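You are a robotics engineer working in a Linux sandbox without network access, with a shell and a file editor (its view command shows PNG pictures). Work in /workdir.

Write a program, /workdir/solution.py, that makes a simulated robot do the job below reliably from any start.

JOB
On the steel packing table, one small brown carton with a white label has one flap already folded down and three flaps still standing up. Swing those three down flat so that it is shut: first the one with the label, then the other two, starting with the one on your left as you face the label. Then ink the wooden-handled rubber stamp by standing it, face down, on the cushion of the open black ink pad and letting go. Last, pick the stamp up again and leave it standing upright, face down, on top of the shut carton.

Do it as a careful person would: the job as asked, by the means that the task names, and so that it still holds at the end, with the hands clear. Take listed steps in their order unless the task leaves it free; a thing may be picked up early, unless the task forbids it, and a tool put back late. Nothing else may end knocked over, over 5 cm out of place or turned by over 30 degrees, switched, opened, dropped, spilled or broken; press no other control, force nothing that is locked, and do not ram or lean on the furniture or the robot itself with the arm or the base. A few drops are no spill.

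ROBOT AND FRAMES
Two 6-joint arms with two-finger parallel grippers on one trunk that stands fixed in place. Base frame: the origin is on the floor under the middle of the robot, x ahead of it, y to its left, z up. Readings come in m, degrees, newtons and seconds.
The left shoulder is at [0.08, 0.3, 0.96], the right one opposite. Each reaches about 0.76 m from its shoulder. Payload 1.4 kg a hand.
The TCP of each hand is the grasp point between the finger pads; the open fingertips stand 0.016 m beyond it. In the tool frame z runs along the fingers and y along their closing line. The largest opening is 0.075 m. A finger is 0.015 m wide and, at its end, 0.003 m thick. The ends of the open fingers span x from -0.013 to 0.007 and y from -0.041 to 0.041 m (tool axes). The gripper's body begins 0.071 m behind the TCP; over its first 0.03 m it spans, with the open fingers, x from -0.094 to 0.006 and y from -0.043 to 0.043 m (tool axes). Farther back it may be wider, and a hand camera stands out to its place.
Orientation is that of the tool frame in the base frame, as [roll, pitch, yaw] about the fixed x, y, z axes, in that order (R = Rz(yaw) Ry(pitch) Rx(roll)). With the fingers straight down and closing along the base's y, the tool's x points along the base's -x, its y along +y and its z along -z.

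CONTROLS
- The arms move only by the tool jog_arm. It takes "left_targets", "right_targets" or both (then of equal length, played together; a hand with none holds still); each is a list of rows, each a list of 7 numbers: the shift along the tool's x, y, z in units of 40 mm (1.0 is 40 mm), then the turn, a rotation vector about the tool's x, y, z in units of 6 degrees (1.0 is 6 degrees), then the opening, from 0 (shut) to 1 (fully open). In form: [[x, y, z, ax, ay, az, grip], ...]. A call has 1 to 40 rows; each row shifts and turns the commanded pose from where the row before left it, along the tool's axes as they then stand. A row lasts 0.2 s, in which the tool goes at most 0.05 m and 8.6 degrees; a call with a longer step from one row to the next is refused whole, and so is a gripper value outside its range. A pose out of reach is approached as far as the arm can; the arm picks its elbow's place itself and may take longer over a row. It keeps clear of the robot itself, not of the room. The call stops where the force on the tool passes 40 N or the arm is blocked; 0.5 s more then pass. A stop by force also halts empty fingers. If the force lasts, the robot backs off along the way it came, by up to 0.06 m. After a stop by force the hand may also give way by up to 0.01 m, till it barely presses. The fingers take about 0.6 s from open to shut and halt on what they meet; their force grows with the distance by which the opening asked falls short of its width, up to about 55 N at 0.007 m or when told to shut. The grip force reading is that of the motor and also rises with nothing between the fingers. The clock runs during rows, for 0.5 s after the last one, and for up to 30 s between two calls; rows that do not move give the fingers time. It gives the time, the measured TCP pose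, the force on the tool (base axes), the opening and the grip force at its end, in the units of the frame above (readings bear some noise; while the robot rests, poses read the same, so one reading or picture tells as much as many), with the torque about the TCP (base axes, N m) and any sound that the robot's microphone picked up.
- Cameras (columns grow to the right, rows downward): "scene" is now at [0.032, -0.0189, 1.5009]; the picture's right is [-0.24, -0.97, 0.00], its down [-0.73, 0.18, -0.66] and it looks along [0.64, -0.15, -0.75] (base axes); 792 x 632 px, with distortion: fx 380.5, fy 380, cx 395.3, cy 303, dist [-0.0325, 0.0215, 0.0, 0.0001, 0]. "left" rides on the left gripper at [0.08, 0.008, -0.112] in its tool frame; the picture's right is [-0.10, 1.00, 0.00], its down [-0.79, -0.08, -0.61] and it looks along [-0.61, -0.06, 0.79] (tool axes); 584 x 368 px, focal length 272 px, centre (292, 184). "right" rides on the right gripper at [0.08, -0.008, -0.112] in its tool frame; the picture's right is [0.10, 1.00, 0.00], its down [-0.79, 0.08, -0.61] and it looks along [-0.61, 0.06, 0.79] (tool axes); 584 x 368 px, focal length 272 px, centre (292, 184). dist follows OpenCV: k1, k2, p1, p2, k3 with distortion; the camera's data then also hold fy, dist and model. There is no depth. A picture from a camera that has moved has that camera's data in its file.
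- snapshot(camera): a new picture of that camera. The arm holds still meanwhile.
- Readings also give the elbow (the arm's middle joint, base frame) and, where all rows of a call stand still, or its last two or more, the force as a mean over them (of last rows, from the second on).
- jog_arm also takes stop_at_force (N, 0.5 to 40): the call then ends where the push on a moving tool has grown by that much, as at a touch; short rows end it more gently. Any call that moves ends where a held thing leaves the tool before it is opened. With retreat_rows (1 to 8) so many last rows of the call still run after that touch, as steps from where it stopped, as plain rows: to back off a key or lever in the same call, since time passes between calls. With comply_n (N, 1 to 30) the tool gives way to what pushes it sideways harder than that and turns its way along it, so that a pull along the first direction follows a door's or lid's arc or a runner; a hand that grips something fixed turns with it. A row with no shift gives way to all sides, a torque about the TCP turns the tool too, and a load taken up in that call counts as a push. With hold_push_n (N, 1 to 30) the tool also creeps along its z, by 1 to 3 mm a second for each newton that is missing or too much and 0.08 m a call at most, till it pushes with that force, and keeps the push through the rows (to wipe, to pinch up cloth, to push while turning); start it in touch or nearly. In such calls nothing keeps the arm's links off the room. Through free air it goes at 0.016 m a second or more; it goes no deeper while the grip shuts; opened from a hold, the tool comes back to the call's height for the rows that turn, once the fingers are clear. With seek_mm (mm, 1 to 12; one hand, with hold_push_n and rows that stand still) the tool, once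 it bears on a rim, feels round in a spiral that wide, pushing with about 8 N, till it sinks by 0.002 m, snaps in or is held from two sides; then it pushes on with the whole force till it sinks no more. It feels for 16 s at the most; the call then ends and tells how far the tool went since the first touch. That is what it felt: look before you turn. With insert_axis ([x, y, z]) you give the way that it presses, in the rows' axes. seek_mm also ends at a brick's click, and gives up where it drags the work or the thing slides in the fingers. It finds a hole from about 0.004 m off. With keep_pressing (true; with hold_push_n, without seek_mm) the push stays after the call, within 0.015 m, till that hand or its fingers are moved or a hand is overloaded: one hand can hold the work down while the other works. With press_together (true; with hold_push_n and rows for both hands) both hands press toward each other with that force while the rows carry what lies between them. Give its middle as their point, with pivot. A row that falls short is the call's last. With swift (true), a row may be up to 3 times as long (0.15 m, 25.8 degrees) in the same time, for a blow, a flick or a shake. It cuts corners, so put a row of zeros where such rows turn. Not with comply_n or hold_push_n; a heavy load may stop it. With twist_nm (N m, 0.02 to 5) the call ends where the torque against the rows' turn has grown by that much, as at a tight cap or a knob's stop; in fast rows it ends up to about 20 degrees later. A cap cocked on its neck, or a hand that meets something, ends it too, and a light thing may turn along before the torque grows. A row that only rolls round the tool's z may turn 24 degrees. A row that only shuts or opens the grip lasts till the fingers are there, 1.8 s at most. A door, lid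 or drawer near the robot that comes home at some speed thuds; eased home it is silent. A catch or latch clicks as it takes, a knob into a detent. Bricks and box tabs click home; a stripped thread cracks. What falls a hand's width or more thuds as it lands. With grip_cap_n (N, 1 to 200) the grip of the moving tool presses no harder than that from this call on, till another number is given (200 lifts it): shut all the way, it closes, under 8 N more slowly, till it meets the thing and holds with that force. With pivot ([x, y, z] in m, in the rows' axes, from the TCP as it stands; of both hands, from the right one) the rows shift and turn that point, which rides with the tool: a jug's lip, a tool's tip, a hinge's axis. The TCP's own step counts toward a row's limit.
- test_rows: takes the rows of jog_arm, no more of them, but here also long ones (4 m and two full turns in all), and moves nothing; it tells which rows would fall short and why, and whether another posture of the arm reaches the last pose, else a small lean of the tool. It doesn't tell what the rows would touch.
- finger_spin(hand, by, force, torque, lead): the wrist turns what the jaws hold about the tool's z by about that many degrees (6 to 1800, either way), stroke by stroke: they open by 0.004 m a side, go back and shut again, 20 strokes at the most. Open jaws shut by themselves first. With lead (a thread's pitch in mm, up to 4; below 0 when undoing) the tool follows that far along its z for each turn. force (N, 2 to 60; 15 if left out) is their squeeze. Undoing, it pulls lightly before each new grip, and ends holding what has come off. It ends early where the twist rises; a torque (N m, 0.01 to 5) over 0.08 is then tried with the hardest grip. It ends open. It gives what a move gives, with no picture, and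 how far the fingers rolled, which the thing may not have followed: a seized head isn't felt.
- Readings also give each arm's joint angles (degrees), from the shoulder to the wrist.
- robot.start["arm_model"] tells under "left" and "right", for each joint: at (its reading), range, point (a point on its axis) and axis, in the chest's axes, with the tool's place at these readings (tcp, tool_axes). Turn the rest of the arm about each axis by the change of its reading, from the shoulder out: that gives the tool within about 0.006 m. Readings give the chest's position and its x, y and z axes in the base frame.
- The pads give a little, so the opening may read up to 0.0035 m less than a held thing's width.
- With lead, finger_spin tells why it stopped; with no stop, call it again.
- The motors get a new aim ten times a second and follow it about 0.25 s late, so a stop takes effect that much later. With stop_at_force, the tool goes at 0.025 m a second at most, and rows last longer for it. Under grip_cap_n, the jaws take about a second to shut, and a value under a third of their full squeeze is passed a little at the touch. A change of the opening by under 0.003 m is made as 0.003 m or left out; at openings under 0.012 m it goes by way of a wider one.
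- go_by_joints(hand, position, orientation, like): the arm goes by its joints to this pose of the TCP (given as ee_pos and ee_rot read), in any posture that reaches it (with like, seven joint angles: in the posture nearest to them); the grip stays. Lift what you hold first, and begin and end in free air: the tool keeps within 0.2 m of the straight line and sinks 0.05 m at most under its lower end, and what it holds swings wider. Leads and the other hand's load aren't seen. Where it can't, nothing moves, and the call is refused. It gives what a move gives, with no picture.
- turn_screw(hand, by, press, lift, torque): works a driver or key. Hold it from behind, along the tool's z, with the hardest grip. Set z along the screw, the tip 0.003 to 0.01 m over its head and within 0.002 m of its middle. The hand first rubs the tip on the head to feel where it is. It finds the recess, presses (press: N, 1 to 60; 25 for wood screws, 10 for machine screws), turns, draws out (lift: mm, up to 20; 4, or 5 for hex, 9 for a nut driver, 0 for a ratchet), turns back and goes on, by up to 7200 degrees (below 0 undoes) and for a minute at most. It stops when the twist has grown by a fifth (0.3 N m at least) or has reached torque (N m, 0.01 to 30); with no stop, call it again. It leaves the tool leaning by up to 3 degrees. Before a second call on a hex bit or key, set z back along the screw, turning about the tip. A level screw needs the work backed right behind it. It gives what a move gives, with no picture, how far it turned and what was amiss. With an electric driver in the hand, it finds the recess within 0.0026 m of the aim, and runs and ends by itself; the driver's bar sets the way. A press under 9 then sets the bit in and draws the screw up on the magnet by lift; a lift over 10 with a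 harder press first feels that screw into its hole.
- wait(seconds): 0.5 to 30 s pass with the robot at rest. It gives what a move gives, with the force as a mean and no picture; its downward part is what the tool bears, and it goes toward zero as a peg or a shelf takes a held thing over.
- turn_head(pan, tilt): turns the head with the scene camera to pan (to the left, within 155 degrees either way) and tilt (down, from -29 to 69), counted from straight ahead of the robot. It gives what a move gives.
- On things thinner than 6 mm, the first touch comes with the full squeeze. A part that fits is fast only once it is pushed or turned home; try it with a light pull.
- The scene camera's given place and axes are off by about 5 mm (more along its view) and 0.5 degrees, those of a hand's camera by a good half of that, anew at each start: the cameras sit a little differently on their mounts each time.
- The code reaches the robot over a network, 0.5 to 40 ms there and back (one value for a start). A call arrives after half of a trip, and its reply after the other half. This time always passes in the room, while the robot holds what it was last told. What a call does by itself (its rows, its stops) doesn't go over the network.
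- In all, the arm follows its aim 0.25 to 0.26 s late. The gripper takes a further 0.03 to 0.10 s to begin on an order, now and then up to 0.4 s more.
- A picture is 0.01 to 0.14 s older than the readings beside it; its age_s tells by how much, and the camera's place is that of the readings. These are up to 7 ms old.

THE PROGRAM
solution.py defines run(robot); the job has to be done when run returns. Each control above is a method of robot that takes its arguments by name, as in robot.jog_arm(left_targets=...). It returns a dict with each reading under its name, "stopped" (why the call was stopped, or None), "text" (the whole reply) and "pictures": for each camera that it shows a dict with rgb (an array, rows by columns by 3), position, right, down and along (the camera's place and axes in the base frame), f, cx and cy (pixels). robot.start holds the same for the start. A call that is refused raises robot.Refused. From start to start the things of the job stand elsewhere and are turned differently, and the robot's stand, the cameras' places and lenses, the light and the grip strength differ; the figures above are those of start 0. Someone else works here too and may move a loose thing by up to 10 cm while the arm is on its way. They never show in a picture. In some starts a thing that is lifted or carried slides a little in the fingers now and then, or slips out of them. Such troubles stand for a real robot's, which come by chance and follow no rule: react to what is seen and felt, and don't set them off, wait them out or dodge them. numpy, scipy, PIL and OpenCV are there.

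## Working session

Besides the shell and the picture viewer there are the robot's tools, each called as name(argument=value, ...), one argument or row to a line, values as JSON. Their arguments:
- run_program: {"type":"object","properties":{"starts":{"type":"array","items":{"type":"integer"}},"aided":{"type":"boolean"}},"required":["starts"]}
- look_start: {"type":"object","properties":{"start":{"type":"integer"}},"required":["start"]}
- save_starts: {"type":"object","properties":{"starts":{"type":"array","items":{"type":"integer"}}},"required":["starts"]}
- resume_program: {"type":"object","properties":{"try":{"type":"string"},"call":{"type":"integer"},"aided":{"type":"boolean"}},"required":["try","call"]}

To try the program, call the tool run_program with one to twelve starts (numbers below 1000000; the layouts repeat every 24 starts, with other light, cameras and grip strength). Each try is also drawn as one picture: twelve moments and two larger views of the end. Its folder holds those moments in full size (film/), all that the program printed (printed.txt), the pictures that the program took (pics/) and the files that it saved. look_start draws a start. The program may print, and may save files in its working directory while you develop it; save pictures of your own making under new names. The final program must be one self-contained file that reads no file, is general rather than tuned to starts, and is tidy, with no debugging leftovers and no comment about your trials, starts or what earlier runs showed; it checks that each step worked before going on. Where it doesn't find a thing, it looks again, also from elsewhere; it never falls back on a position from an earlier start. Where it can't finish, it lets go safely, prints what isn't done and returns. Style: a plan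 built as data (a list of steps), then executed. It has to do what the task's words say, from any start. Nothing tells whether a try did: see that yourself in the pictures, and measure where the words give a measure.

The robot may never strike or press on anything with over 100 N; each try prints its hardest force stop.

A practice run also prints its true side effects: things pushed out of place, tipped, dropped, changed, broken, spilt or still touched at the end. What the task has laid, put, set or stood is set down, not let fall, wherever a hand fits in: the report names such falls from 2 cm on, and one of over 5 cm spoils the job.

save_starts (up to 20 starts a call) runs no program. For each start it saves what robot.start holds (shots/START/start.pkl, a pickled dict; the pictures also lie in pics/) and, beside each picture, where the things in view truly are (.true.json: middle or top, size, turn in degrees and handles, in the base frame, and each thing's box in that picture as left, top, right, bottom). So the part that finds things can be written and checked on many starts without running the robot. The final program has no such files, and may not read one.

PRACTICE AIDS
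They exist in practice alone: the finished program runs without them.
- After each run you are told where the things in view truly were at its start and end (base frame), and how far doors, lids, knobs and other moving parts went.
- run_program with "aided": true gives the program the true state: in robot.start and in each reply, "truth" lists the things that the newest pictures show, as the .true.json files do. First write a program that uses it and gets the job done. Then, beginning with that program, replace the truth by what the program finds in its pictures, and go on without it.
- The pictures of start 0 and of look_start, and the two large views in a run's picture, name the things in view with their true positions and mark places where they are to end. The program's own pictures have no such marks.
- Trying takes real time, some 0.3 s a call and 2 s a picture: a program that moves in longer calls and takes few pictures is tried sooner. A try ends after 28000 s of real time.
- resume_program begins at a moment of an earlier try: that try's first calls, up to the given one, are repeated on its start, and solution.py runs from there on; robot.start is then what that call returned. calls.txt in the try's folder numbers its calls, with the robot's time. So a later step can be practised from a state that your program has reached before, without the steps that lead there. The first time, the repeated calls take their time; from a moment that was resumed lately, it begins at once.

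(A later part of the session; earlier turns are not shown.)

```bash
cd /workdir/dev; ls -la; cat a_head.py b_vision.py
```

```text
total 168
drwxr-xr-x 2 agent agent  4096 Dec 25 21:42 .
drwxr-xr-x 7 agent agent  4096 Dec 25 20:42 ..
-rw-r--r-- 1 agent agent  1622 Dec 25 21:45 a_head.py
-rw-r--r-- 1 agent agent  5800 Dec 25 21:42 b2_find.py
-rw-r--r-- 1 agent agent 13748 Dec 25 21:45 b_vision.py
-rw-r--r-- 1 agent agent 12076 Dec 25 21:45 c_arm.py
-rw-r--r-- 1 agent agent  3305 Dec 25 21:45 common.py
-rw-r--r-- 1 agent agent  5449 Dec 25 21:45 d_geom.py
-rw-r--r-- 1 agent agent  3035 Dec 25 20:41 exp1.py
-rw-r--r-- 1 agent agent  6248 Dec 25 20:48 exp2.py
-rw-r--r-- 1 agent agent  6896 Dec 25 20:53 exp3.py
-rw-r--r-- 1 agent agent  3213 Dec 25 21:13 exp4.py
-rw-r--r-- 1 agent agent  3167 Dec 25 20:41 kin.py
-rw-r--r-- 1 agent agent   204 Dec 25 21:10 m1.py
-rw-r--r-- 1 agent agent   920 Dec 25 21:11 m2.py
-rw-r--r-- 1 agent agent   480 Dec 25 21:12 m3.py
-rw-r--r-- 1 agent agent   597 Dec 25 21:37 m4.py
-rw-r--r-- 1 agent agent   933 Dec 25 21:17 m5.py
-rw-r--r-- 1 agent agent   782 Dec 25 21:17 m6.py
-rw-r--r-- 1 agent agent  1320 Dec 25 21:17 m7.py
-rw-r--r-- 1 agent agent  1907 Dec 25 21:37 m8.py
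-rw-r--r-- 1 agent agent   464 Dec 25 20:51 mont.py
-rw-r--r-- 1 agent agent  1734 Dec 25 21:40 t_c.py
-rw-r--r-- 1 agent agent   623 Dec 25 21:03 t_hand.py
-rw-r--r-- 1 agent agent  1053 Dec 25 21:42 t_hc.py
-rw-r--r-- 1 agent agent  1596 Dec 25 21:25 t_hp.py
-rw-r--r-- 1 agent agent   417 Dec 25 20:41 t_kin.py
-rw-r--r-- 1 agent agent  1968 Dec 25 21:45 t_plan.py
-rw-r--r-- 1 agent agent   770 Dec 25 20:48 t_push.py
-rw-r--r-- 1 agent agent  1412 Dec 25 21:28 t_sb.py
-rw-r--r-- 1 agent agent  1204 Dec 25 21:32 t_scene.py
-rw-r--r-- 1 agent agent  1406 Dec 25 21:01 t_shape.py
"""Shut the carton's three flaps, ink the stamp on the pad, stand it on the carton.

Lengths are in metres and angles in radians, in the robot's base frame.  A hand pose is
[x, y, z, azimuth, tilt]: the fingers lean `tilt` from straight down toward `azimuth`
and close along a level line.
"""
import cv2
import numpy as np
from scipy import ndimage, optimize
from scipy.spatial.transform import Rotation

DEG = np.pi / 180
UP = np.array([0.0, 0.0, 1.0])
SIDES = ("left", "right")

# The table and the things of the job.
TABLE_Z = 0.800
WORK_AREA = (0.28, 0.92, -0.52, 0.68)       # x and y ranges in which things are looked for
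CARTON_AREA = (0.38, 0.86, -0.48, 0.48)
CARTON_HALF = (0.097, 0.090)        # half depth (from the label to the back) and half width
CARTON_HEIGHT = 0.199
CARTON_TOP = 1.003                  # where the shut flaps bear a load
STAMP_HALF = (0.031, 0.016)         # the stamp's block
FACE_HALF = (0.029, 0.0135)         # its rubber face
KNOB_Z = 0.062                      # the knob's middle over the stamp's face
KNOB_RADIUS = 0.015
CUSHION_Z = 0.814
CUSHION_HALF = (0.048, 0.029)
TRAY_HALF = (0.055, 0.036)          # the open lid is as large and lies beside the tray


class Trouble(Exception):
    """A step cannot be finished."""


def unit(v):
    return np.asarray(v, float) / np.linalg.norm(v)


def heading(angle):
    return np.array([np.cos(angle), np.sin(angle), 0.0])


def wrap(angle, period=2 * np.pi):
    return (angle + period / 2) % period - period / 2


def turned(yaw):
    c, s = np.cos(yaw), np.sin(yaw)
    return np.array([[c, -s, 0.0], [s, c, 0.0], [0.0, 0.0, 1.0]])


# ---------------------------------------------------------------- shapes
# A thing's place is [x, y, z, yaw, pitch, roll]; its shape is a list of convex parts.

def axes_of(place):
    return Rotation.from_euler("ZYX", np.asarray(place)[..., 3:]).as_matrix()


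def put(place, points):
    return np.asarray(points) @ axes_of(place).T + place[:3]


def level(x, y, z, yaw):
    return np.array([x, y, z, yaw, 0.0, 0.0])


def slab(half, low, high, y=0.0):
    return np.array([[a * half[0], y + b * half[1], z]
                     for a in (-1, 1) for b in (-1, 1) for z in (low, high)])


def lathe(*rings):
    return np.array([radius * heading(a) + z * UP for z, radius in rings for a in np.arange(0, 360, 15) * DEG])


STAMP_SHAPE = [
    np.vstack([slab(FACE_HALF, 0.0, 0.004), slab((0.031, 0.0142), 0.0055, 0.0145),
               slab((0.0292, 0.016), 0.0055, 0.0145), slab((0.0292, 0.0142), 0.004, 0.016)]),
    lathe((0.016, 0.009), (0.035, 0.0067)),
    lathe((0.035, 0.0067), (0.0585, 0.0158), (0.0665, 0.0156), (0.0718, 0.0128), (0.078, 0.0)),
]
PAD_SHAPE = [slab(TRAY_HALF, 0.0, 0.016), slab(TRAY_HALF, 0.0, 0.005, 2 * TRAY_HALF[1])]

# Each flap: the way from the carton's middle to its hinge (carton frame: x away from the label,
# y to the left as one faces it), the hinge's distance and height, half its width, its length.
FLAPS = {
    "label": dict(out=(-1, 0, 0), offset=0.099, height=0.199, half=0.088, length=0.094),
    "left": dict(out=(0, 1, 0), offset=0.090, height=0.202, half=0.095, length=0.090),
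    "right": dict(out=(0, -1, 0), offset=0.090, height=0.202, half=0.095, length=0.090),
}


def on_flap(name, angle, radius, along):
    """Points of a flap in the carton's frame; at angle 0 it stands, at 90 degrees it is shut."""
    flap = FLAPS[name]
    out = np.array(flap["out"], float)
    radius, along = np.asarray(radius)[..., None], np.asarray(along)[..., None]
    return ((flap["offset"] - radius * np.sin(angle)) * out
            + (flap["height"] + radius * np.cos(angle)) * UP + along * np.cross(UP, out))


def flap_corners(name, angle):
    flap = FLAPS[name]
    return on_flap(name, angle, flap["length"] * np.array([0, 1, 1, 0]), flap["half"] * np.array([-1, -1, 1, 1]))


def hand_shape(opening):
    """The fingers' tips and roots, then the gripper's body, in the tool frame."""
    def cut(z, back, thickness):
        return [[x, opening / 2 + y, z] for x in (back, 0.0066) for y in (0.0, thickness)]

    tip = np.array(cut(0.0152, -0.0077, 0.003) + cut(0.0, -0.0162, 0.0044))
    root = np.array(cut(0.0, -0.0162, 0.0044) + cut(-0.066, -0.061, 0.0255))
    body = slab((0.051, 0.055), -0.14, -0.066) - [0.043, 0.0, 0.0]
    return [tip, tip * [1, -1, 1], root, root * [1, -1, 1], body]


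def carton_shape(standing):
    """The carton with those flaps standing."""
    return [slab(CARTON_HALF, 0.0, CARTON_HEIGHT)] + [flap_corners(name, 0.0) for name in standing]


# ---------------------------------------------------------------- seeing

def ramp(value, low, high):
    return np.clip((value - low) / (high - low), 0.0, 1.0)


def colour_step(a, b):
    """How unlike two colours (lightness, warmth, redness) are."""
    return np.linalg.norm((a - b) * np.float32([0.6, 1.0, 2.0]), axis=-1)


def any_edge(inside, outside, ahead, behind):
    step = np.maximum(colour_step(inside, outside) - 0.7 * colour_step(ahead, behind), 0.0)
    return step / (step + 0.12)


def brown_edge(inside, outside, ahead, behind):
    """The rim of wood or card."""
    brown = ramp(inside[..., 1], 0.15, 0.4) * ramp(inside[..., 1] - outside[..., 1], -0.3, 0.0)
    return any_edge(inside, outside, ahead, behind) * (0.25 + 0.75 * brown)


def black_edge(inside, outside, ahead, behind):
    """The rim of a black thing on a lighter ground."""
    step = np.maximum(outside[..., 0] - inside[..., 0] - 0.7 * np.abs(ahead - behind)[..., 0], 0.0)
    return step / (step + 0.2) * ramp(inside[..., 1], 0.5, 0.3)


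class View:
    """A picture with its camera; shapes are found by laying their outlines over it."""

    def __init__(self, picture):
        light = np.log(picture["rgb"].astype(np.float32) + 12)
        red, green, blue = np.moveaxis(light, -1, 0)
        tints = [tint - np.float32(np.percentile(tint, 20)) for tint in (red - blue, red - green)]
        self.colours = np.dstack([light.mean(-1), *tints])
        self.blurred = {}
        self.open = np.ones(red.shape, np.float32)
        self.place = np.array(picture["position"])
        self.axes = np.array([picture["right"], picture["down"], picture["along"]])
        self.focal = np.array([picture["f"], picture.get("fy", picture["f"])])
        self.centre = np.array([picture["cx"], picture["cy"]])
        self.k1, self.k2 = picture.get("dist", (0.0, 0.0))[:2]
        self.random = np.random.default_rng(0)

    def project(self, points):
        local = (points - self.place) @ self.axes.T
        flat = local[..., :2] / np.maximum(local[..., 2:], 0.01)
        r2 = np.minimum((flat ** 2).sum(-1, keepdims=True), 3.0)
        return flat * (1 + self.k1 * r2 + self.k2 * r2 ** 2) * self.focal + self.centre

    @staticmethod
    def read(image, pixels, border=cv2.BORDER_REPLICATE):
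        grid = pixels.reshape(-1, pixels.shape[-2], 2).astype(np.float32)
        return cv2.remap(image, grid, None, cv2.INTER_LINEAR, borderMode=border).reshape(
            pixels.shape[:-1] + image.shape[2:])

    def colour(self, pixels, blur=0.6):
        if blur not in self.blurred:
            self.blurred[blur] = cv2.GaussianBlur(self.colours, (0, 0), blur)
        return self.read(self.blurred[blur], pixels)

    def hide(self, place=None, shape=(), balls=()):
        """From now on leave out what lies behind this shape or these balls (x, y, z, radius)."""
        for part in shape:
            hull = cv2.convexHull(np.round(self.project(put(place, part))).astype(np.int32))
            cv2.fillConvexPoly(self.open, hull, 0.0)
            cv2.polylines(self.open, [hull], True, 0.0, 4)
        for *centre, radius in balls:
            depth = (centre - self.place) @ self.axes[2]
            if depth > radius:
                pixel = tuple(int(v) for v in self.project(np.array(centre)))
                cv2.circle(self.open, pixel, int(self.focal[0] * radius / depth), 0.0, -1)

    def trace(self, corners, pixels, count):
        """Evenly spread points on a line through the corners, with its normals in the picture."""
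        sides = np.diff(pixels, axis=0)
        lengths = np.linalg.norm(sides, axis=1) + 1e-9
        ends = np.cumsum(lengths)
        marks = (np.arange(count) + 0.5) * ends[-1] / count
        i = np.searchsorted(ends, marks)
        share = (1 - (ends[i] - marks) / lengths[i])[:, None]
        normals = (sides / lengths[:, None])[i, ::-1] * [1, -1]
        return corners[i] + share * (corners[i + 1] - corners[i]), normals

    def outline(self, place, shape, count=100, lines=()):
        """Points (in the thing's frame) on its silhouette and on `lines`, with outward normals."""
        rims = []
        for part in shape:
            pixels = self.project(put(place, part))
            order = cv2.convexHull(pixels.astype(np.float32), returnPoints=False)[:, 0]
            order = np.r_[order, order[0]]
            rims.append((part[order], pixels[order]))
        rims += [(line, self.project(put(place, line))) for line in lines]
        lengths = np.array([np.linalg.norm(np.diff(pixels, axis=0), axis=1).sum() for _, pixels in rims])
        found = []
        for k, (corners, pixels) in enumerate(rims):
            points, normals = self.trace(corners, pixels, int(count * lengths[k] / lengths.sum()) + 1)
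            beyond = self.project(put(place, points)) + 1.2 * normals
            free = np.ones(len(points), bool)
            for j, (_, other) in enumerate(rims[:len(shape)] if k < len(shape) else []):
                if j != k:
                    outward = np.diff(other, axis=0)[:, ::-1] * [1, -1]
                    free &= (((beyond[:, None] - other[:-1]) * outward).sum(-1) > 0).any(axis=1)
            found.append((points[free], normals[free]))
        return [np.vstack(column) for column in zip(*found)]

    def merits(self, places, outline, edge, width):
        """For each place and point of the outline: how well an edge shows there, and if it is in view."""
        points, normals = outline
        pixels = self.project(points @ axes_of(places).transpose(0, 2, 1) + places[:, None, :3])
        across, along = width * normals, width * normals[:, ::-1] * [1, -1]
        merit = edge(*(self.colour(pixels + way, width / 2) for way in (-across, across, along, -along)))
        return merit, self.read(self.open, pixels, cv2.BORDER_CONSTANT)

    def match(self, places, outline, edge, width):
        """For each place, how well the picture shows the outline there (0 to 1)."""
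        merit, seen = self.merits(places, outline, edge, width)
        return (merit * seen + 0.3 * (1 - seen)).mean(axis=1)

    def fit(self, guess, spread, shape, edge, widths=(3.0, 2.0, 1.3), lines=(), tries=2):
        """The best place for a shape about `spread` from a guess, and its match."""
        spread = np.array(spread, float)
        free = spread > 0

        def rate(places, outline, width):
            doubt = 0.003 * (((places - guess)[:, free] / spread[free]) ** 2).sum(axis=1)
            return self.match(places, outline, edge, width) - doubt

        def climb(best, reach, widths):
            cover = np.diag((reach * spread[free]) ** 2)
            for width in widths:
                outline = self.outline(best, shape, 160, lines)
                for _ in range(6):
                    places = np.tile(best, (200, 1))
                    places[1:, free] = self.random.multivariate_normal(best[free], cover, 199)
                    elite = places[np.argsort(-rate(places, outline, width))[:20]]
                    moves = (elite - best)[:, free]
                    cover = 0.25 * cover + 0.75 * moves.T @ moves / len(moves)
                    best = elite[:8].mean(axis=0)
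                cover = cover + np.diag((0.1 * spread[free]) ** 2)
            return rate(best[None], self.outline(best, shape, 320, lines), widths[-1])[0], best

        found = [climb(np.array(guess, float), 1.0, widths[k % 2:]) for k in range(tries)]
        if free[:3].all():
            best = max(found, key=lambda item: item[0])[1]
            depth = np.r_[best[:3] - self.place, 0, 0, 0]
            found += [climb(best + share * depth, 0.2, widths[-3:]) for share in (-0.05, 0.0, 0.05)]
        best = max(found, key=lambda item: item[0])[1]
        return best, self.match(best[None], self.outline(best, shape, 320, lines), edge, widths[-1])[0]

    def fit_about(self, pivot, guess, shape, edge, widths):
        """Like fit, for a hand's camera, which errs by shifts and by turns about a point near the hand."""
        local = (pivot - guess[:3]) @ axes_of(guess)
        spread = [0.014, 0.014, 0.014, 5 * DEG, 3.5 * DEG, 3.5 * DEG]
        place, match = self.fit(np.r_[pivot, guess[3:]], spread, [part - local for part in shape],
                                edge, widths, tries=4)
        return np.r_[put(place, -local), place[3:]], match

    def sweep(self, region, step, stances, shape, edge, width, likely, keep=4):
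        """The best few places apart from each other in a region (x and y ranges) of the table.

        `stances` are places at the origin; `likely` picks the spots worth trying."""
        tile = np.arange(-0.06 + step / 2, 0.06, step)
        tile = np.array([[x, y, 0, 0, 0, 0] for x in tile for y in tile])
        found = []
        for x in np.arange(region[0] + 0.06, region[1] + 0.06, 0.12):
            for y in np.arange(region[2] + 0.06, region[3] + 0.06, 0.12):
                for stance in stances:
                    places = tile + stance + [x, y, 0, 0, 0, 0]
                    places = places[likely(places)]
                    if len(places):
                        outline = self.outline(places.mean(axis=0), shape, 70)
                        merit = self.match(places, outline, edge, width)
                        found.append((merit.max(), places[merit.argmax()]))
        best = []
        for _, place in sorted(found, key=lambda item: -item[0]):
            if len(best) < keep and all(np.linalg.norm(place[:2] - other[:2]) > 0.02 for other in best):
                best.append(place)
        return best

    def sample(self, places, points):
        """For each place, the colours at the thing's points, and which of them are in view."""
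        pixels = self.project(np.array(points) @ axes_of(places).transpose(0, 2, 1) + places[:, None, :3])
        return self.colour(pixels), self.read(self.open, pixels, cv2.BORDER_CONSTANT)

    def shows(self, places, points, test):
        """For each place, the share of the thing's points whose colour passes the test."""
        colours, seen = self.sample(places, points)
        return (test(colours) * seen).sum(axis=1) / np.maximum(seen.sum(axis=1), 0.3 * len(points))

    def lightness(self, place, points, percentile):
        colours, seen = self.sample(place[None], points)
        return np.percentile(colours[seen > 0.5, 0], percentile) if seen.sum() > 5 else np.nan

    def kept(self, earlier, place, shape, edge):
        """The share of a thing's edges that still show where an earlier view showed them."""
        outline = self.outline(place, shape, 300)
        before, was_seen = earlier.merits(place[None], outline, edge, 2.0)
        now, seen = self.merits(place[None], outline, edge, 2.0)
        weight = before * was_seen * seen
        return ((weight * (now > 0.5 * before)).sum() + 5) / (weight.sum() + 5)
```

```bash
cd /workdir/dev; cat b2_find.py c_arm.py
```

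```text
# ---------------------------------------------------------------- finding the things

def grid(xs, ys, z, count=14):
    return [[x, y, z] for x in np.linspace(*xs, count) for y in np.linspace(*ys, count)]


def around(place, reach):
    return place[0] - reach, place[0] + reach, place[1] - reach, place[1] + reach


def best_of(fits, least, last=None):
    """The place with the best match, if that is good enough; an unmoved thing is a little likelier."""
    def rate(fit):
        return fit[1] + 0.05 * (last is not None and np.linalg.norm(fit[0][:3] - last[:3]) < 0.01)

    best = max(fits, key=rate, default=None)
    return best[0] if best and rate(best) >= least else None


def is_brown(colour):
    return (colour[..., 1] > 0.27) & (colour[..., 1] < 1.05)


def label_contrast(view, carton):
    """How much darker the row of print on the standing flap is than the bare card."""
    rows = [view.lightness(carton, on_flap("label", 0.0, radius, np.linspace(-0.07, 0.07, 60)), 25)
            for radius in np.arange(0.02, 0.076, 0.004)]
    return np.nan_to_num(np.median(rows) - np.min(rows[5:]))


def find_carton(view, standing, last):
    shape = carton_shape(standing)
    x = CARTON_HALF[0]
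    front = [[-x, across, z] for across in (-0.07, 0, 0.07) for z in (0.02, 0.1, 0.18)]
    table = [[-x - 0.05, across, 0] for across in (-0.07, 0, 0.07)]
    near_rim = on_flap("label", 0.0, FLAPS["label"]["length"] * ("label" in standing), np.array([-0.075, 0.075]))
    rims = [near_rim, np.array([[x, -0.06, CARTON_HEIGHT], [x, 0.06, CARTON_HEIGHT]])]

    def likely(places):
        return (view.shows(places, front, is_brown) > 0.7) & (view.shows(places, table, is_brown) < 0.7)

    def fit(guess):
        place, match = view.fit(guess, [0.007, 0.007, 0, 3 * DEG, 0, 0], shape, brown_edge,
                                (4.0, 3.0, 2.0, 1.3), rims, tries=4)
        if last is None:
            match -= 0.2 * ramp(label_contrast(view, place), 0.15, 0.03)
        return place, match

    region, yaw = (CARTON_AREA, 0.0) if last is None else (around(last, 0.12), last[3])
    stances = [level(0, 0, TABLE_Z, yaw + turn) for turn in np.arange(-30, 31, 5) * DEG]
    guesses = view.sweep(region, 0.008, stances, shape, brown_edge, 3.0, likely, 4)
    return best_of([fit(guess) for guess in guesses + ([] if last is None else [last])], 0.3, last)


def find_pad(view, last):
    face = grid((-0.04, 0.04), (-0.02, 0.09), 0.01, 4)
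    dark = np.median(view.colours[..., 0]) - 0.2

    def likely(places):
        return view.shows(places, face, lambda colour: (colour[..., 0] < dark) & (colour[..., 1] < 0.35)) > 0.7

    def fit(guess):
        return view.fit(guess, [0.005, 0.005, 0, 4 * DEG, 0, 0], PAD_SHAPE, black_edge, (2.5, 1.8, 1.3))

    def fit_either_way(guess):
        """The lid is told from the cushion by its lighter face."""
        place, match = fit(guess)
        lid = view.lightness(place, grid((-0.04, 0.04), (0.052, 0.092), 0.003), 90)
        cushion = view.lightness(place, grid((-0.04, 0.04), (-0.02, 0.02), CUSHION_Z - TABLE_Z), 90)
        if cushion > lid:
            return fit(level(*put(place, [0, 2 * TRAY_HALF[1], 0]), wrap(place[3] + np.pi)))
        return place, match

    stances = [level(0, 0, TABLE_Z, yaw) for yaw in np.arange(0, 360, 10) * DEG]
    guesses = view.sweep(WORK_AREA if last is None else around(last, 0.15), 0.006, stances,
                         PAD_SHAPE, black_edge, 2.5, likely, 5)
    return best_of([fit_either_way(guess) for guess in guesses] + ([] if last is None else [fit(last)]), 0.42, last)


def fit_stamp(view, guess, spread=0.004, edge=brown_edge):
    return view.fit(guess, [spread, spread, 0, 8 * DEG, 0, 0], STAMP_SHAPE, edge,
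                    (max(2.0, 350 * spread), 2.0, 1.5, 1.1), tries=3)


def stamp_fits(view, region, height):
    """Likely places of the stamp standing at that height, with their matches."""
    wood = [[0, 0, KNOB_Z], [0.018, 0, 0.016], [-0.018, 0, 0.016], [0, 0, 0.04]]
    stances = [level(0, 0, height, yaw) for yaw in np.arange(0, 180, 15) * DEG]
    guesses = view.sweep(region, 0.004, stances, STAMP_SHAPE, brown_edge, 2.0,
                         lambda places: view.shows(places, wood, is_brown) > 0.7)
    return [fit_stamp(view, guess) for guess in guesses]


def slit_shows(view, carton, span, doubt):
    """Whether the black line shows that opens between the label flap and the back flap as they lie level.

    It is looked for over that span across the carton, up to `doubt` from where it is expected."""
    share = np.linspace(0.0, 1.0, 50)
    points = put(carton, [[0.0, y, CARTON_HEIGHT] for y in np.linspace(*span, len(share))])
    scale = view.focal[1] / np.linalg.norm(points.mean(axis=0) - view.place)
    kernel = np.ones((int(0.011 * scale) * 2 + 1, 1), np.uint8)
    black = cv2.morphologyEx(view.colours[..., 0], cv2.MORPH_BLACKHAT, kernel)
    black = cv2.dilate(black, np.ones((2, 1), np.uint8))
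    shifts = np.arange(-doubt * scale, doubt * scale, 0.7)
    lines = np.array([a + (b - a) * share for a in shifts for b in shifts if abs(a - b) < 0.8 * doubt * scale])
    pixels = view.project(points) + lines[..., None] * [0, 1]
    seen = view.read(view.open, pixels, cv2.BORDER_CONSTANT)
    hits = ((view.read(black, pixels) > 0.25) * seen).sum(axis=1)
    return (hits / np.maximum(seen.sum(axis=1), 0.6 * len(share))).max()


def side_flap_angle(view, carton, name):
    """How far a side flap is folded, by its rear edge."""
    rear = FLAPS[name]["half"] * np.cross(UP, FLAPS[name]["out"])[0]

    def match(angle):
        line = on_flap(name, angle, np.array([0.02, 0.085]), rear)
        return view.match(carton[None], view.outline(carton, [], 40, [line]), any_edge, 1.3)[0]

    return max(np.arange(40, 95) * DEG, key=match)


# ---------------------------------------------------------------- arms

def tool_axes(azimuth, tilt):
    c, s = np.cos(tilt), np.sin(tilt)
    return turned(azimuth) @ np.array([[-c, 0.0, s], [0.0, 1.0, 0.0], [-s, 0.0, -c]])


def make_pose(point, azimuth, tilt):
    return np.array([*point, azimuth, tilt])


def shifted(pose, shift):
    return make_pose(pose[:3] + shift, *pose[3:])


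def backed_off(pose, distance):
    return shifted(pose, -distance * tool_axes(*pose[3:])[:, 2])


def fill_in(poses, step=0.03, turn=6 * DEG):
    """Poses along the straight lines between the given ones, without the first."""
    out = []
    for a, b in zip(poses, poses[1:]):
        d = b - a
        n = int(np.ceil(max(np.linalg.norm(d[:3]) / step, np.hypot(*d[3:]) / turn, 1e-9)))
        out += [a + d * (i + 1) / n for i in range(n)]
    return out


class Block:
    """An upright box that the arm keeps clear of."""

    def __init__(self, centre, yaw, half):
        self.centre, self.axes, self.half = np.array(centre), turned(yaw), np.array(half)

    def distance(self, points):
        d = np.abs((points - self.centre) @ self.axes) - self.half
        return np.linalg.norm(np.maximum(d, 0), axis=-1) + np.minimum(d.max(axis=-1), 0)


TABLE = Block([1.25, 0.0, TABLE_Z - 0.05], 0.0, [1.0, 2.0, 0.05])


def hand_balls(opening):
    """Balls (x, y, z, radius; tool frame) round the hand and its camera."""
    balls = [(-0.044, 0, -0.13, 0.040), (-0.044, 0, -0.17, 0.045),
             (0.04, 0, -0.118, 0.014), (0.085, 0, -0.118, 0.020)]
    for side in (-1, 1):
        balls += [(-0.003, side * (opening / 2 + 0.002), 0.008, 0.010),
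                  (-0.012, side * (opening / 2 + 0.004), -0.020, 0.016),
                  (-0.015, side * (opening / 2 + 0.006), -0.050, 0.020),
                  (-0.045, side * (opening / 2 + 0.006), -0.055, 0.020),
                  (-0.015, side * 0.035, -0.088, 0.025), (-0.072, side * 0.035, -0.088, 0.025)]
    return balls


class Arm:
    """One arm: where it can reach, what its camera shows, and moves through hand poses.

    Its poses are those at which the scene camera would see the hand: the readings plus `offset`."""

    def __init__(self, robot, side):
        self.robot, self.side = robot, side
        start, keep = robot.start, [0, 1, 3, 4, 5, 6]
        model = start["arm_model"][side]
        chest, frame = np.array(start["chest position"]), np.array(start["chest axes"])
        points = np.array(model["point"])[keep] @ frame + chest
        axes = np.array(model["axis"])[keep] @ frame
        tcp = np.array(model["tcp"]) @ frame + chest
        tool = (np.array(model["tool_axes"]) @ frame).T
        wrist = points[5] + axes[5] * ((points[4] - points[5]) @ axes[5])
        self.wrist = tool.T @ (wrist - tcp)
        self.base = np.array([*points[0, :2], points[1, 2]])
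        self.lengths = np.linalg.norm(np.diff([self.base, *points[1:4], wrist], axis=0), axis=1)
        self.sense = np.sign([axes[0, 2], 1, 1, 1, axes[4] @ np.cross(axes[3], tool[:, 2]),
                              axes[5] @ tool[:, 2]])
        self.at = np.array(model["at"])[keep] * DEG
        self.range = np.array(model["range"])[keep] * DEG
        self.offset = np.zeros(3)
        self.zero = self.posture(tcp, tool)[0]
        self.rest = self.reaching(np.sign(self.base[1]) * 60 * DEG, 0.28, 1.0, 20 * DEG)
        self.grip = 1.0
        self.load = []
        self.camera_shift, self.camera_match = np.zeros(3), 0.3
        self.note(start)
        self.aim_where_it_is()
        self.view_of(start["pictures"][side])

    # Where it is and where it can go

    def note(self, reply):
        self.point = reply[self.side + "_ee_pos"] + self.offset
        self.axes = Rotation.from_euler("xyz", reply[self.side + "_ee_rot"], degrees=True).as_matrix()
        self.opening = reply[self.side + "_grip_width"]

    def correct(self, shift):
        """The hand was seen to be this far from where it was thought to be."""
        self.offset, self.point, self.aim = self.offset + shift, self.point + shift, shifted(self.aim, shift)

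    @property
    def place(self):
        return np.r_[self.point, Rotation.from_matrix(self.axes).as_euler("ZYX")]

    def bearing(self, point):
        return np.arctan2(*(point[:2] - self.base[:2])[::-1])

    def reaching(self, bearing, radius, height, tilt):
        point = self.base + radius * heading(bearing)
        return make_pose([*point[:2], height], bearing, tilt)

    def posture(self, point, axes):
        """Inverse kinematics: link angles, spare reach, and the elbow's and forearm's ends."""
        shoulder, upper, fore, link = self.lengths
        wrist = point - self.offset + axes @ self.wrist - self.base
        swing = np.arctan2(wrist[1], wrist[0])
        plane = turned(swing)
        x, y, z = axes.T @ plane
        pitch = np.arctan2(-z[2], z[0])
        c, s = np.cos(pitch), np.sin(pitch)
        lean = np.arctan2(-z[1], c * z[0] - s * z[2])
        roll = np.arctan2(s * y[0] + c * y[2], -s * x[0] - c * x[2])
        r, h = np.hypot(*wrist[:2]) - link * c - shoulder, wrist[2] + link * s
        span = np.hypot(r, h)
        bend = np.arccos(np.clip((span ** 2 - upper ** 2 - fore ** 2) / (2 * upper * fore), -1, 1))
        lift = np.arctan2(-h, r) - np.arctan2(fore * np.sin(bend), upper + fore * np.cos(bend))
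        ends = np.array([[shoulder + upper * np.cos(lift), 0, -upper * np.sin(lift)],
                         [shoulder + r, 0, h]]) @ plane.T + self.base + self.offset
        angles = np.array([swing, lift, bend, pitch - lift - bend, lean, roll])
        return angles, upper + fore - span, ends

    def room(self, poses, blocks, opening=None):
        """For each pose, the least gap to the blocks and to the limits of the arm's reach."""
        if opening is None:
            opening = 2 * KNOB_RADIUS if self.load else 0.075 * self.grip
        balls = np.array(hand_balls(opening) + self.load)
        radii = np.r_[balls[:, 3], [0.05] * 5]
        points, limits = [], []
        for pose in poses:
            axes = tool_axes(*pose[3:])
            angles, spare, ends = self.posture(pose[:3], axes)
            joints = self.at + self.sense * wrap(angles - self.zero)
            slack = min(*(joints - self.range[:, 0]), *(self.range[:, 1] - joints), 74 * DEG - abs(angles[4]))
            limits.append(min(spare, 0.2 * slack))
            points.append(np.vstack([balls[:, :3] @ axes.T + pose[:3], np.linspace(*ends, 5)]))
        return np.min([limits] + [(block.distance(np.array(points)) - radii).min(axis=1) for block in blocks], axis=0)

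    def route(self, goal, blocks):
        """The shortest of some ways to the goal that keep clear of the blocks, or None."""
        start = self.aim
        tight = self.room([start, goal], blocks) - 0.003

        def stations(pose):
            bearing, radius = self.bearing(pose), np.linalg.norm(pose[:2] - self.base[:2])
            for pull in (0.0, 0.08, 0.16, 0.26):
                for rise in (0.0, 0.06, 0.14, 0.22):
                    tilt = pose[4] if self.load else max(pose[4], min(3 * rise, 0.7))
                    via = self.reaching(bearing, max(radius - pull, 0.26), pose[2] + rise, tilt)
                    yield make_pose(via[:3], pose[3] if pull < 0.1 else bearing, tilt)

        def gap(way):
            """The least room on the way, leaving out the stretches that lead away from tight ends."""
            path = np.array(fill_in([start, *way]))
            room = self.room(path, blocks)
            allowed = np.min([end + 0.2 * np.linalg.norm(path[:, :3] - pose[:3], axis=1)
                              for end, pose in zip(tight, (start, goal))], axis=0)
            return np.where(room >= allowed, 1.0, room).min()

        ways = [[a, b, goal] for a in stations(start) for b in stations(goal)]
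        ways.sort(key=lambda way: np.linalg.norm(np.diff([start, *way], axis=0)[:, :3], axis=1).sum())
        gaps = []
        for way in ways:
            gaps.append(gap(way))
            if gaps[-1] >= 0.03:
                break
        return ways[np.argmax(gaps)] if max(gaps) >= 0.006 else None

    # Seeing

    def balls(self):
        """Balls round the arm as it stands, from the gripper's body to the shoulder."""
        def chain(a, b, radius, count=8):
            return [(*point, radius) for point in np.linspace(a, b, count)]

        elbow, forearm = self.posture(self.point, self.axes)[2]
        body, wrist, camera = put(self.place, [[-0.044, 0, -0.11], self.wrist, [0.09, 0, -0.12]])
        return (chain(body, wrist, 0.045) + chain(body, camera, 0.014) + [(*camera, 0.026)]
                + chain(wrist, forearm, 0.05, 3) + chain(forearm, elbow, 0.055) + chain(elbow, self.base, 0.06))

    def view_of(self, picture):
        """The hand camera's view without the hand; the open fingers show how the camera sits."""
        view, hand = View(picture), hand_shape(self.opening)
        view.place += self.offset
        if self.opening > 0.07 and self.camera_match < 0.38:
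            seen, match = view.fit(self.place, [0.004] * 3 + [0] * 3, hand[:4], black_edge, (5, 3, 2, 1.3))
            if match > self.camera_match:
                self.camera_shift, self.camera_match = (self.point - seen[:3]) @ self.axes, match
        view.place += self.axes @ self.camera_shift
        view.hide(self.place, hand)
        return view

    def look(self):
        return self.view_of(self.robot.snapshot(camera=self.side)["pictures"][self.side])

    # Moving

    def aim_where_it_is(self):
        azimuth = np.arctan2(-self.axes[0, 1], self.axes[1, 1])
        tilt = np.arctan2(self.axes[:, 2] @ heading(azimuth), -self.axes[2, 2])
        self.aim, self.aim_axes = make_pose(self.point, azimuth, tilt), self.axes

    def move(self, poses, step=0.03, **options):
        """Go through the poses in straight lines."""
        path = fill_in([self.aim, *poses], step)
        for first in range(0, len(path), 40):
            rows, aim, aim_axes = [], self.aim, self.aim_axes
            for pose in path[first:first + 40]:
                axes = tool_axes(*pose[3:])
                shift = aim_axes.T @ (pose[:3] - aim[:3])
                turn = Rotation.from_matrix(aim_axes.T @ axes).as_rotvec()
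                rows.append([*map(float, shift / 0.04), *map(float, turn / (6 * DEG)), self.grip])
                aim, aim_axes = pose, axes
            reply = self.robot.jog_arm(**{self.side + "_targets": rows}, **options)
            self.aim, self.aim_axes = aim, aim_axes
            self.note(reply)
            if reply["stopped"]:
                self.aim_where_it_is()
                raise Trouble(f"the {self.side} arm was stopped: {reply['stopped']}")

    def set_grip(self, grip, **options):
        self.grip = float(grip)
        self.move([self.aim] * 5, **options)

    def settle(self, point, within=0.002, tries=4):
        """Make up for the soft joints: shift the aim till the hand is at the point."""
        for _ in range(tries):
            miss = point - self.point
            if np.linalg.norm(miss) < within:
                return
            self.move([shifted(self.aim, miss)], 0.008)

    def sink(self, floor):
        """Lower the hand gently till it rests on something; False if it gets to the floor's height."""
        heights = [np.inf, self.point[2]]
        while self.point[2] > floor:
            self.move([shifted(self.aim, -0.005 * UP)], 0.003)
            heights.append(self.point[2])
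            lag = self.point[2] - self.aim[2]
            if lag > 0.032 or lag > 0.02 and heights[-3] - heights[-1] < 0.002:
                self.move([shifted(self.aim, (lag - 0.008) * UP)], 0.008)
                return True
        return False

    def travel(self, goal, blocks):
        way = self.route(goal, blocks)
        if way is None:
            raise Trouble(f"the {self.side} arm has no clear way")
        for pose in way:
            if not np.allclose(pose, self.aim, atol=1e-4):
                self.move([pose], 0.02 if self.load else 0.03)
```

```bash
cd /workdir/dev; cat d_geom.py exp4.py
```

```text
# ---------------------------------------------------------------- ways to handle the things

FINGERTIP = np.array([0.007, 0.0, 0.016])       # the shut fingers' lower corner, tool frame
PUSH_RADIUS = 0.062                             # how far from its hinge a flap is pushed
GRASP = np.array([-0.005, 0.0, -0.002])         # where the knob's middle lies in the fingers
STAND_OFF = 0.07                                # from how far the open hand comes to the stamp
HOVER = 0.032                                   # how high the stamp is brought over its goal


def flap_block(carton, name):
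    corners = flap_corners(name, 0.0)
    low, high = corners.min(axis=0), corners.max(axis=0)
    return Block(put(carton, (low + high) / 2), carton[3], (high - low) / 2 + 0.002)


def carton_block(carton, height=CARTON_TOP - TABLE_Z):
    return Block(put(carton, height / 2 * UP), carton[3], [*CARTON_HALF, height / 2])


def stamp_block(stamp):
    return Block(put(stamp, 0.039 * UP), stamp[3], [*STAMP_HALF, 0.039])


def push_pose(carton, name, angle, along, azimuth, tilt):
    point = put(carton, on_flap(name, angle, PUSH_RADIUS, along))
    return make_pose(point - tool_axes(azimuth, tilt) @ FINGERTIP, azimuth, tilt)


def push_start(carton, name, *push):
    return shifted(push_pose(carton, name, -40 * DEG, *push), 0.015 * turned(carton[3]) @ FLAPS[name]["out"])


def choose_push(arms, carton, name, standing):
    """The arm, the place along the hinge and the hand's direction for swinging a flap down."""
    others = [flap_block(carton, other) for other in standing if other != name]
    ahead = [carton_block(carton), flap_block(carton, name), *others]
    below = [carton_block(carton, CARTON_HEIGHT - 0.025)]
    inward = -turned(carton[3]) @ FLAPS[name]["out"]
    near = -np.sign(np.cross(inward, UP) @ heading(carton[3]))
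    spots = (0.0, 0.015, -0.015, 0.03, -0.03) if name == "label" else near * np.array([0.03, 0.05, 0.065])
    options = []
    for arm in arms:
        for along in spots:
            bearing = arm.bearing(put(carton, on_flap(name, 90 * DEG, PUSH_RADIUS, along)))
            for skew in np.arange(-30, 31, 10) * DEG:
                for tilt in np.arange(35, 71, 5) * DEG:
                    cost = (abs(skew) + abs(tilt - 45 * DEG) + 4 * abs(along)
                            - heading(bearing + skew) @ inward)
                    options.append((cost, arm, along, bearing + skew, tilt))
    for need in (0.022, 0.012, 0.005):
        for _, arm, *push in sorted(options, key=lambda option: option[0]):
            arc = [push_pose(carton, name, angle * DEG, *push) for angle in (-20, 0, 30, 60, 95)]
            if (arm.room([push_start(carton, name, *push)], ahead, 0.0).min() >= need
                    and arm.room(arc, others, 0.0).min() >= need
                    and arm.room(arc, below, 0.0).min() >= need / 3):
                return arm, push
    raise Trouble(f"no hand reaches the {name} flap")


def grasp_pose(stamp, azimuth, tilt):
    return make_pose(put(stamp, KNOB_Z * UP) - tool_axes(azimuth, tilt) @ GRASP, azimuth, tilt)


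SKEWS = np.arange(-80, 81, 5) * DEG             # the hand's azimuth less the arm's bearing


def grasp_costs(arm, stamp, tilt, blocks):
    """How awkward each skew is for taking or leaving the stamp at that place."""
    poses = [grasp_pose(stamp, arm.bearing(stamp) + skew, tilt) for skew in SKEWS]
    poses += [backed_off(pose, STAND_OFF) for pose in poses] + [shifted(pose, HOVER * UP) for pose in poses]
    room = arm.room(poses, blocks, 0.075).reshape(3, -1).min(axis=0)
    return np.where(room > 0.006, np.abs(SKEWS) + 3 * ramp(room, 0.035, 0.005) ** 2, np.inf)


def choose_carry(arms, stamp, goals, blocks):
    """The arm, its tilt, its azimuth at the stamp, the goal and its azimuth there; or None.

    A goal is a place, how far the stamp's yaw may differ from it, and a cost."""
    best, least = None, np.inf
    for arm in arms:
        for tilt in np.arange(20, 71, 5) * DEG:
            taking = grasp_costs(arm, stamp, tilt, blocks) + 0.5 * abs(tilt - 40 * DEG)
            for goal, slack, cost in goals:
                if taking.min() + cost >= least:
                    continue
                first, second = arm.bearing(stamp) + SKEWS, arm.bearing(goal) + SKEWS
                askew = np.abs(wrap(stamp[3] + second - first[:, None] - goal[3], np.pi))
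                costs = (cost + taking[:, None] + grasp_costs(arm, goal, tilt, blocks)
                         + 0.4 * np.abs(SKEWS - SKEWS[:, None]) + np.where(askew <= slack, (askew / slack) ** 2, np.inf))
                i, j = np.unravel_index(costs.argmin(), costs.shape)
                if costs[i, j] < least:
                    best, least = (arm, tilt, first[i], goal, second[j]), costs[i, j]
    return best


def cushion_goals(pad):
    return [(level(*pad[:2], CUSHION_Z, pad[3]), 14 * DEG, 0.0)]


def carton_goals(carton):
    """Places on the left flap, which lies flattest, or else on the right one."""
    return [(level(*put(carton, [-forward, side * 0.045, 0])[:2], CARTON_TOP, carton[3]), np.pi,
             12 * forward + 0.3 * (side < 0))
            for forward in (0.0, 0.025, 0.05) for side in (1, -1)]


def cushion_margin(pad, stamp):
    """How far the stamp's face keeps inside the cushion's edges."""
    corners = (put(stamp, slab(FACE_HALF, 0.0, 0.0)) - pad[:3]) @ axes_of(pad)
    return (CUSHION_HALF - np.abs(corners[:, :2])).min()
import pickle
LOG = []
import builtins
OUT = open("out.txt", "w")
def print(*a): builtins.print(*a, file=OUT, flush=True)
def run(robot):
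    try:
        job(robot)
    finally:
        pickle.dump(LOG, open("log.pkl", "wb"))

class Spy:
    def __init__(self, robot):
        self.r = robot; self.start = robot.start; self.truth = {}; self.last = robot.start; self.take(robot.start)
    def take(self, r):
        for t in r.get("truth", []):
            self.truth[t["name"] + ("/top" if "top" in t else "")] = t
        if "time_s" in r: self.last = r
        return r
    def __getattr__(self, n):
        return lambda **k: self.take(getattr(self.r, n)(**k))

def job(robot):
    robot = Spy(robot)
    T = robot.truth
    arms = [Arm(robot, s) for s in SIDES]
    def snap(cam, label):
        r = robot.snapshot(camera=cam)
        LOG.append(dict(label=label, cam=cam, pic=r["pictures"][cam], truth=dict(T), read={k: v for k, v in robot.last.items() if k not in ("pictures", "truth", "text", "arm_model")}))
    def box():
        b = T["printed parcel carton"]; return level(*b["centre"][:2], 0.8, (b["yaw"]+90)*DEG)
    def ang(): return [T["printed parcel carton %s flap" % n]["now"] for n in ("front", "left", "right", "back")]
    for arm in arms:
        arm.move([make_pose([*arm.aim[:2], max(arm.aim[2], 0.97)], *arm.aim[3:])])
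        arm.move([arm.reaching(arm.bearing(arm.aim), 0.26, 1.0, 15*DEG), arm.rest])
    robot.turn_head(pan=5, tilt=48)
    snap("scene", "overview")
    standing = ["label", "left", "right"]
    for name in list(standing):
        c = box()
        arm, push = choose_push(arms, c, name, standing)
        print(name, arm.side, np.round(push[0], 3), np.round(np.array(push[1:])/DEG))
        arm.grip = 0.0
        def read_angle():
            tip = arm.point + arm.axes @ FINGERTIP - put(c, on_flap(name, 0, 0, 0))
            return np.arctan2(tip @ (-turned(c[3]) @ FLAPS[name]["out"]), tip[2])/DEG
        idx = ["label", "left", "right"].index(name)
        blocks = [TABLE, carton_block(c)] + [flap_block(c, n) for n in standing]
        arm.travel(push_pose(c, name, -40*DEG, *push), blocks)
        snap("scene", name+"pre"); snap(arm.side, name+"pre")
        arm.move([push_pose(c, name, a*DEG, *push) for a in np.linspace(-40, 60 if name == "label" else 80, 12)[1:]], 0.01)
        for k in range(24):
            print("  ", k, "aim-read", ((arm.aim[:3]-arm.point)*1000).round(1), "read %.1f" % read_angle(), "true", ang(), robot.last[arm.side+"_ft_force"])
            if name == "label":
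                snap(arm.side, "push")
                if ang()[0] > 84: snap("scene", "push")
            if ang()[0] > 94 and name == "label" or arm.point[2]-arm.aim[2] > 0.028: break
            arm.move([shifted(arm.aim, -UP*(0.003 if ang()[0] > 78 and name == "label" else 0.006))], 0.003)
        snap(arm.side, name+"end")
        arm.move([make_pose([*arm.aim[:2], 1.08], *arm.aim[3:])], 0.015)
        snap(arm.side, name+"up")
        standing.remove(name)
        blocks = [TABLE, carton_block(c)] + [flap_block(c, n) for n in standing]
        arm.travel(arm.rest, blocks)
        snap("scene", f"{name}done")
        print("     after", ang(), box())
```

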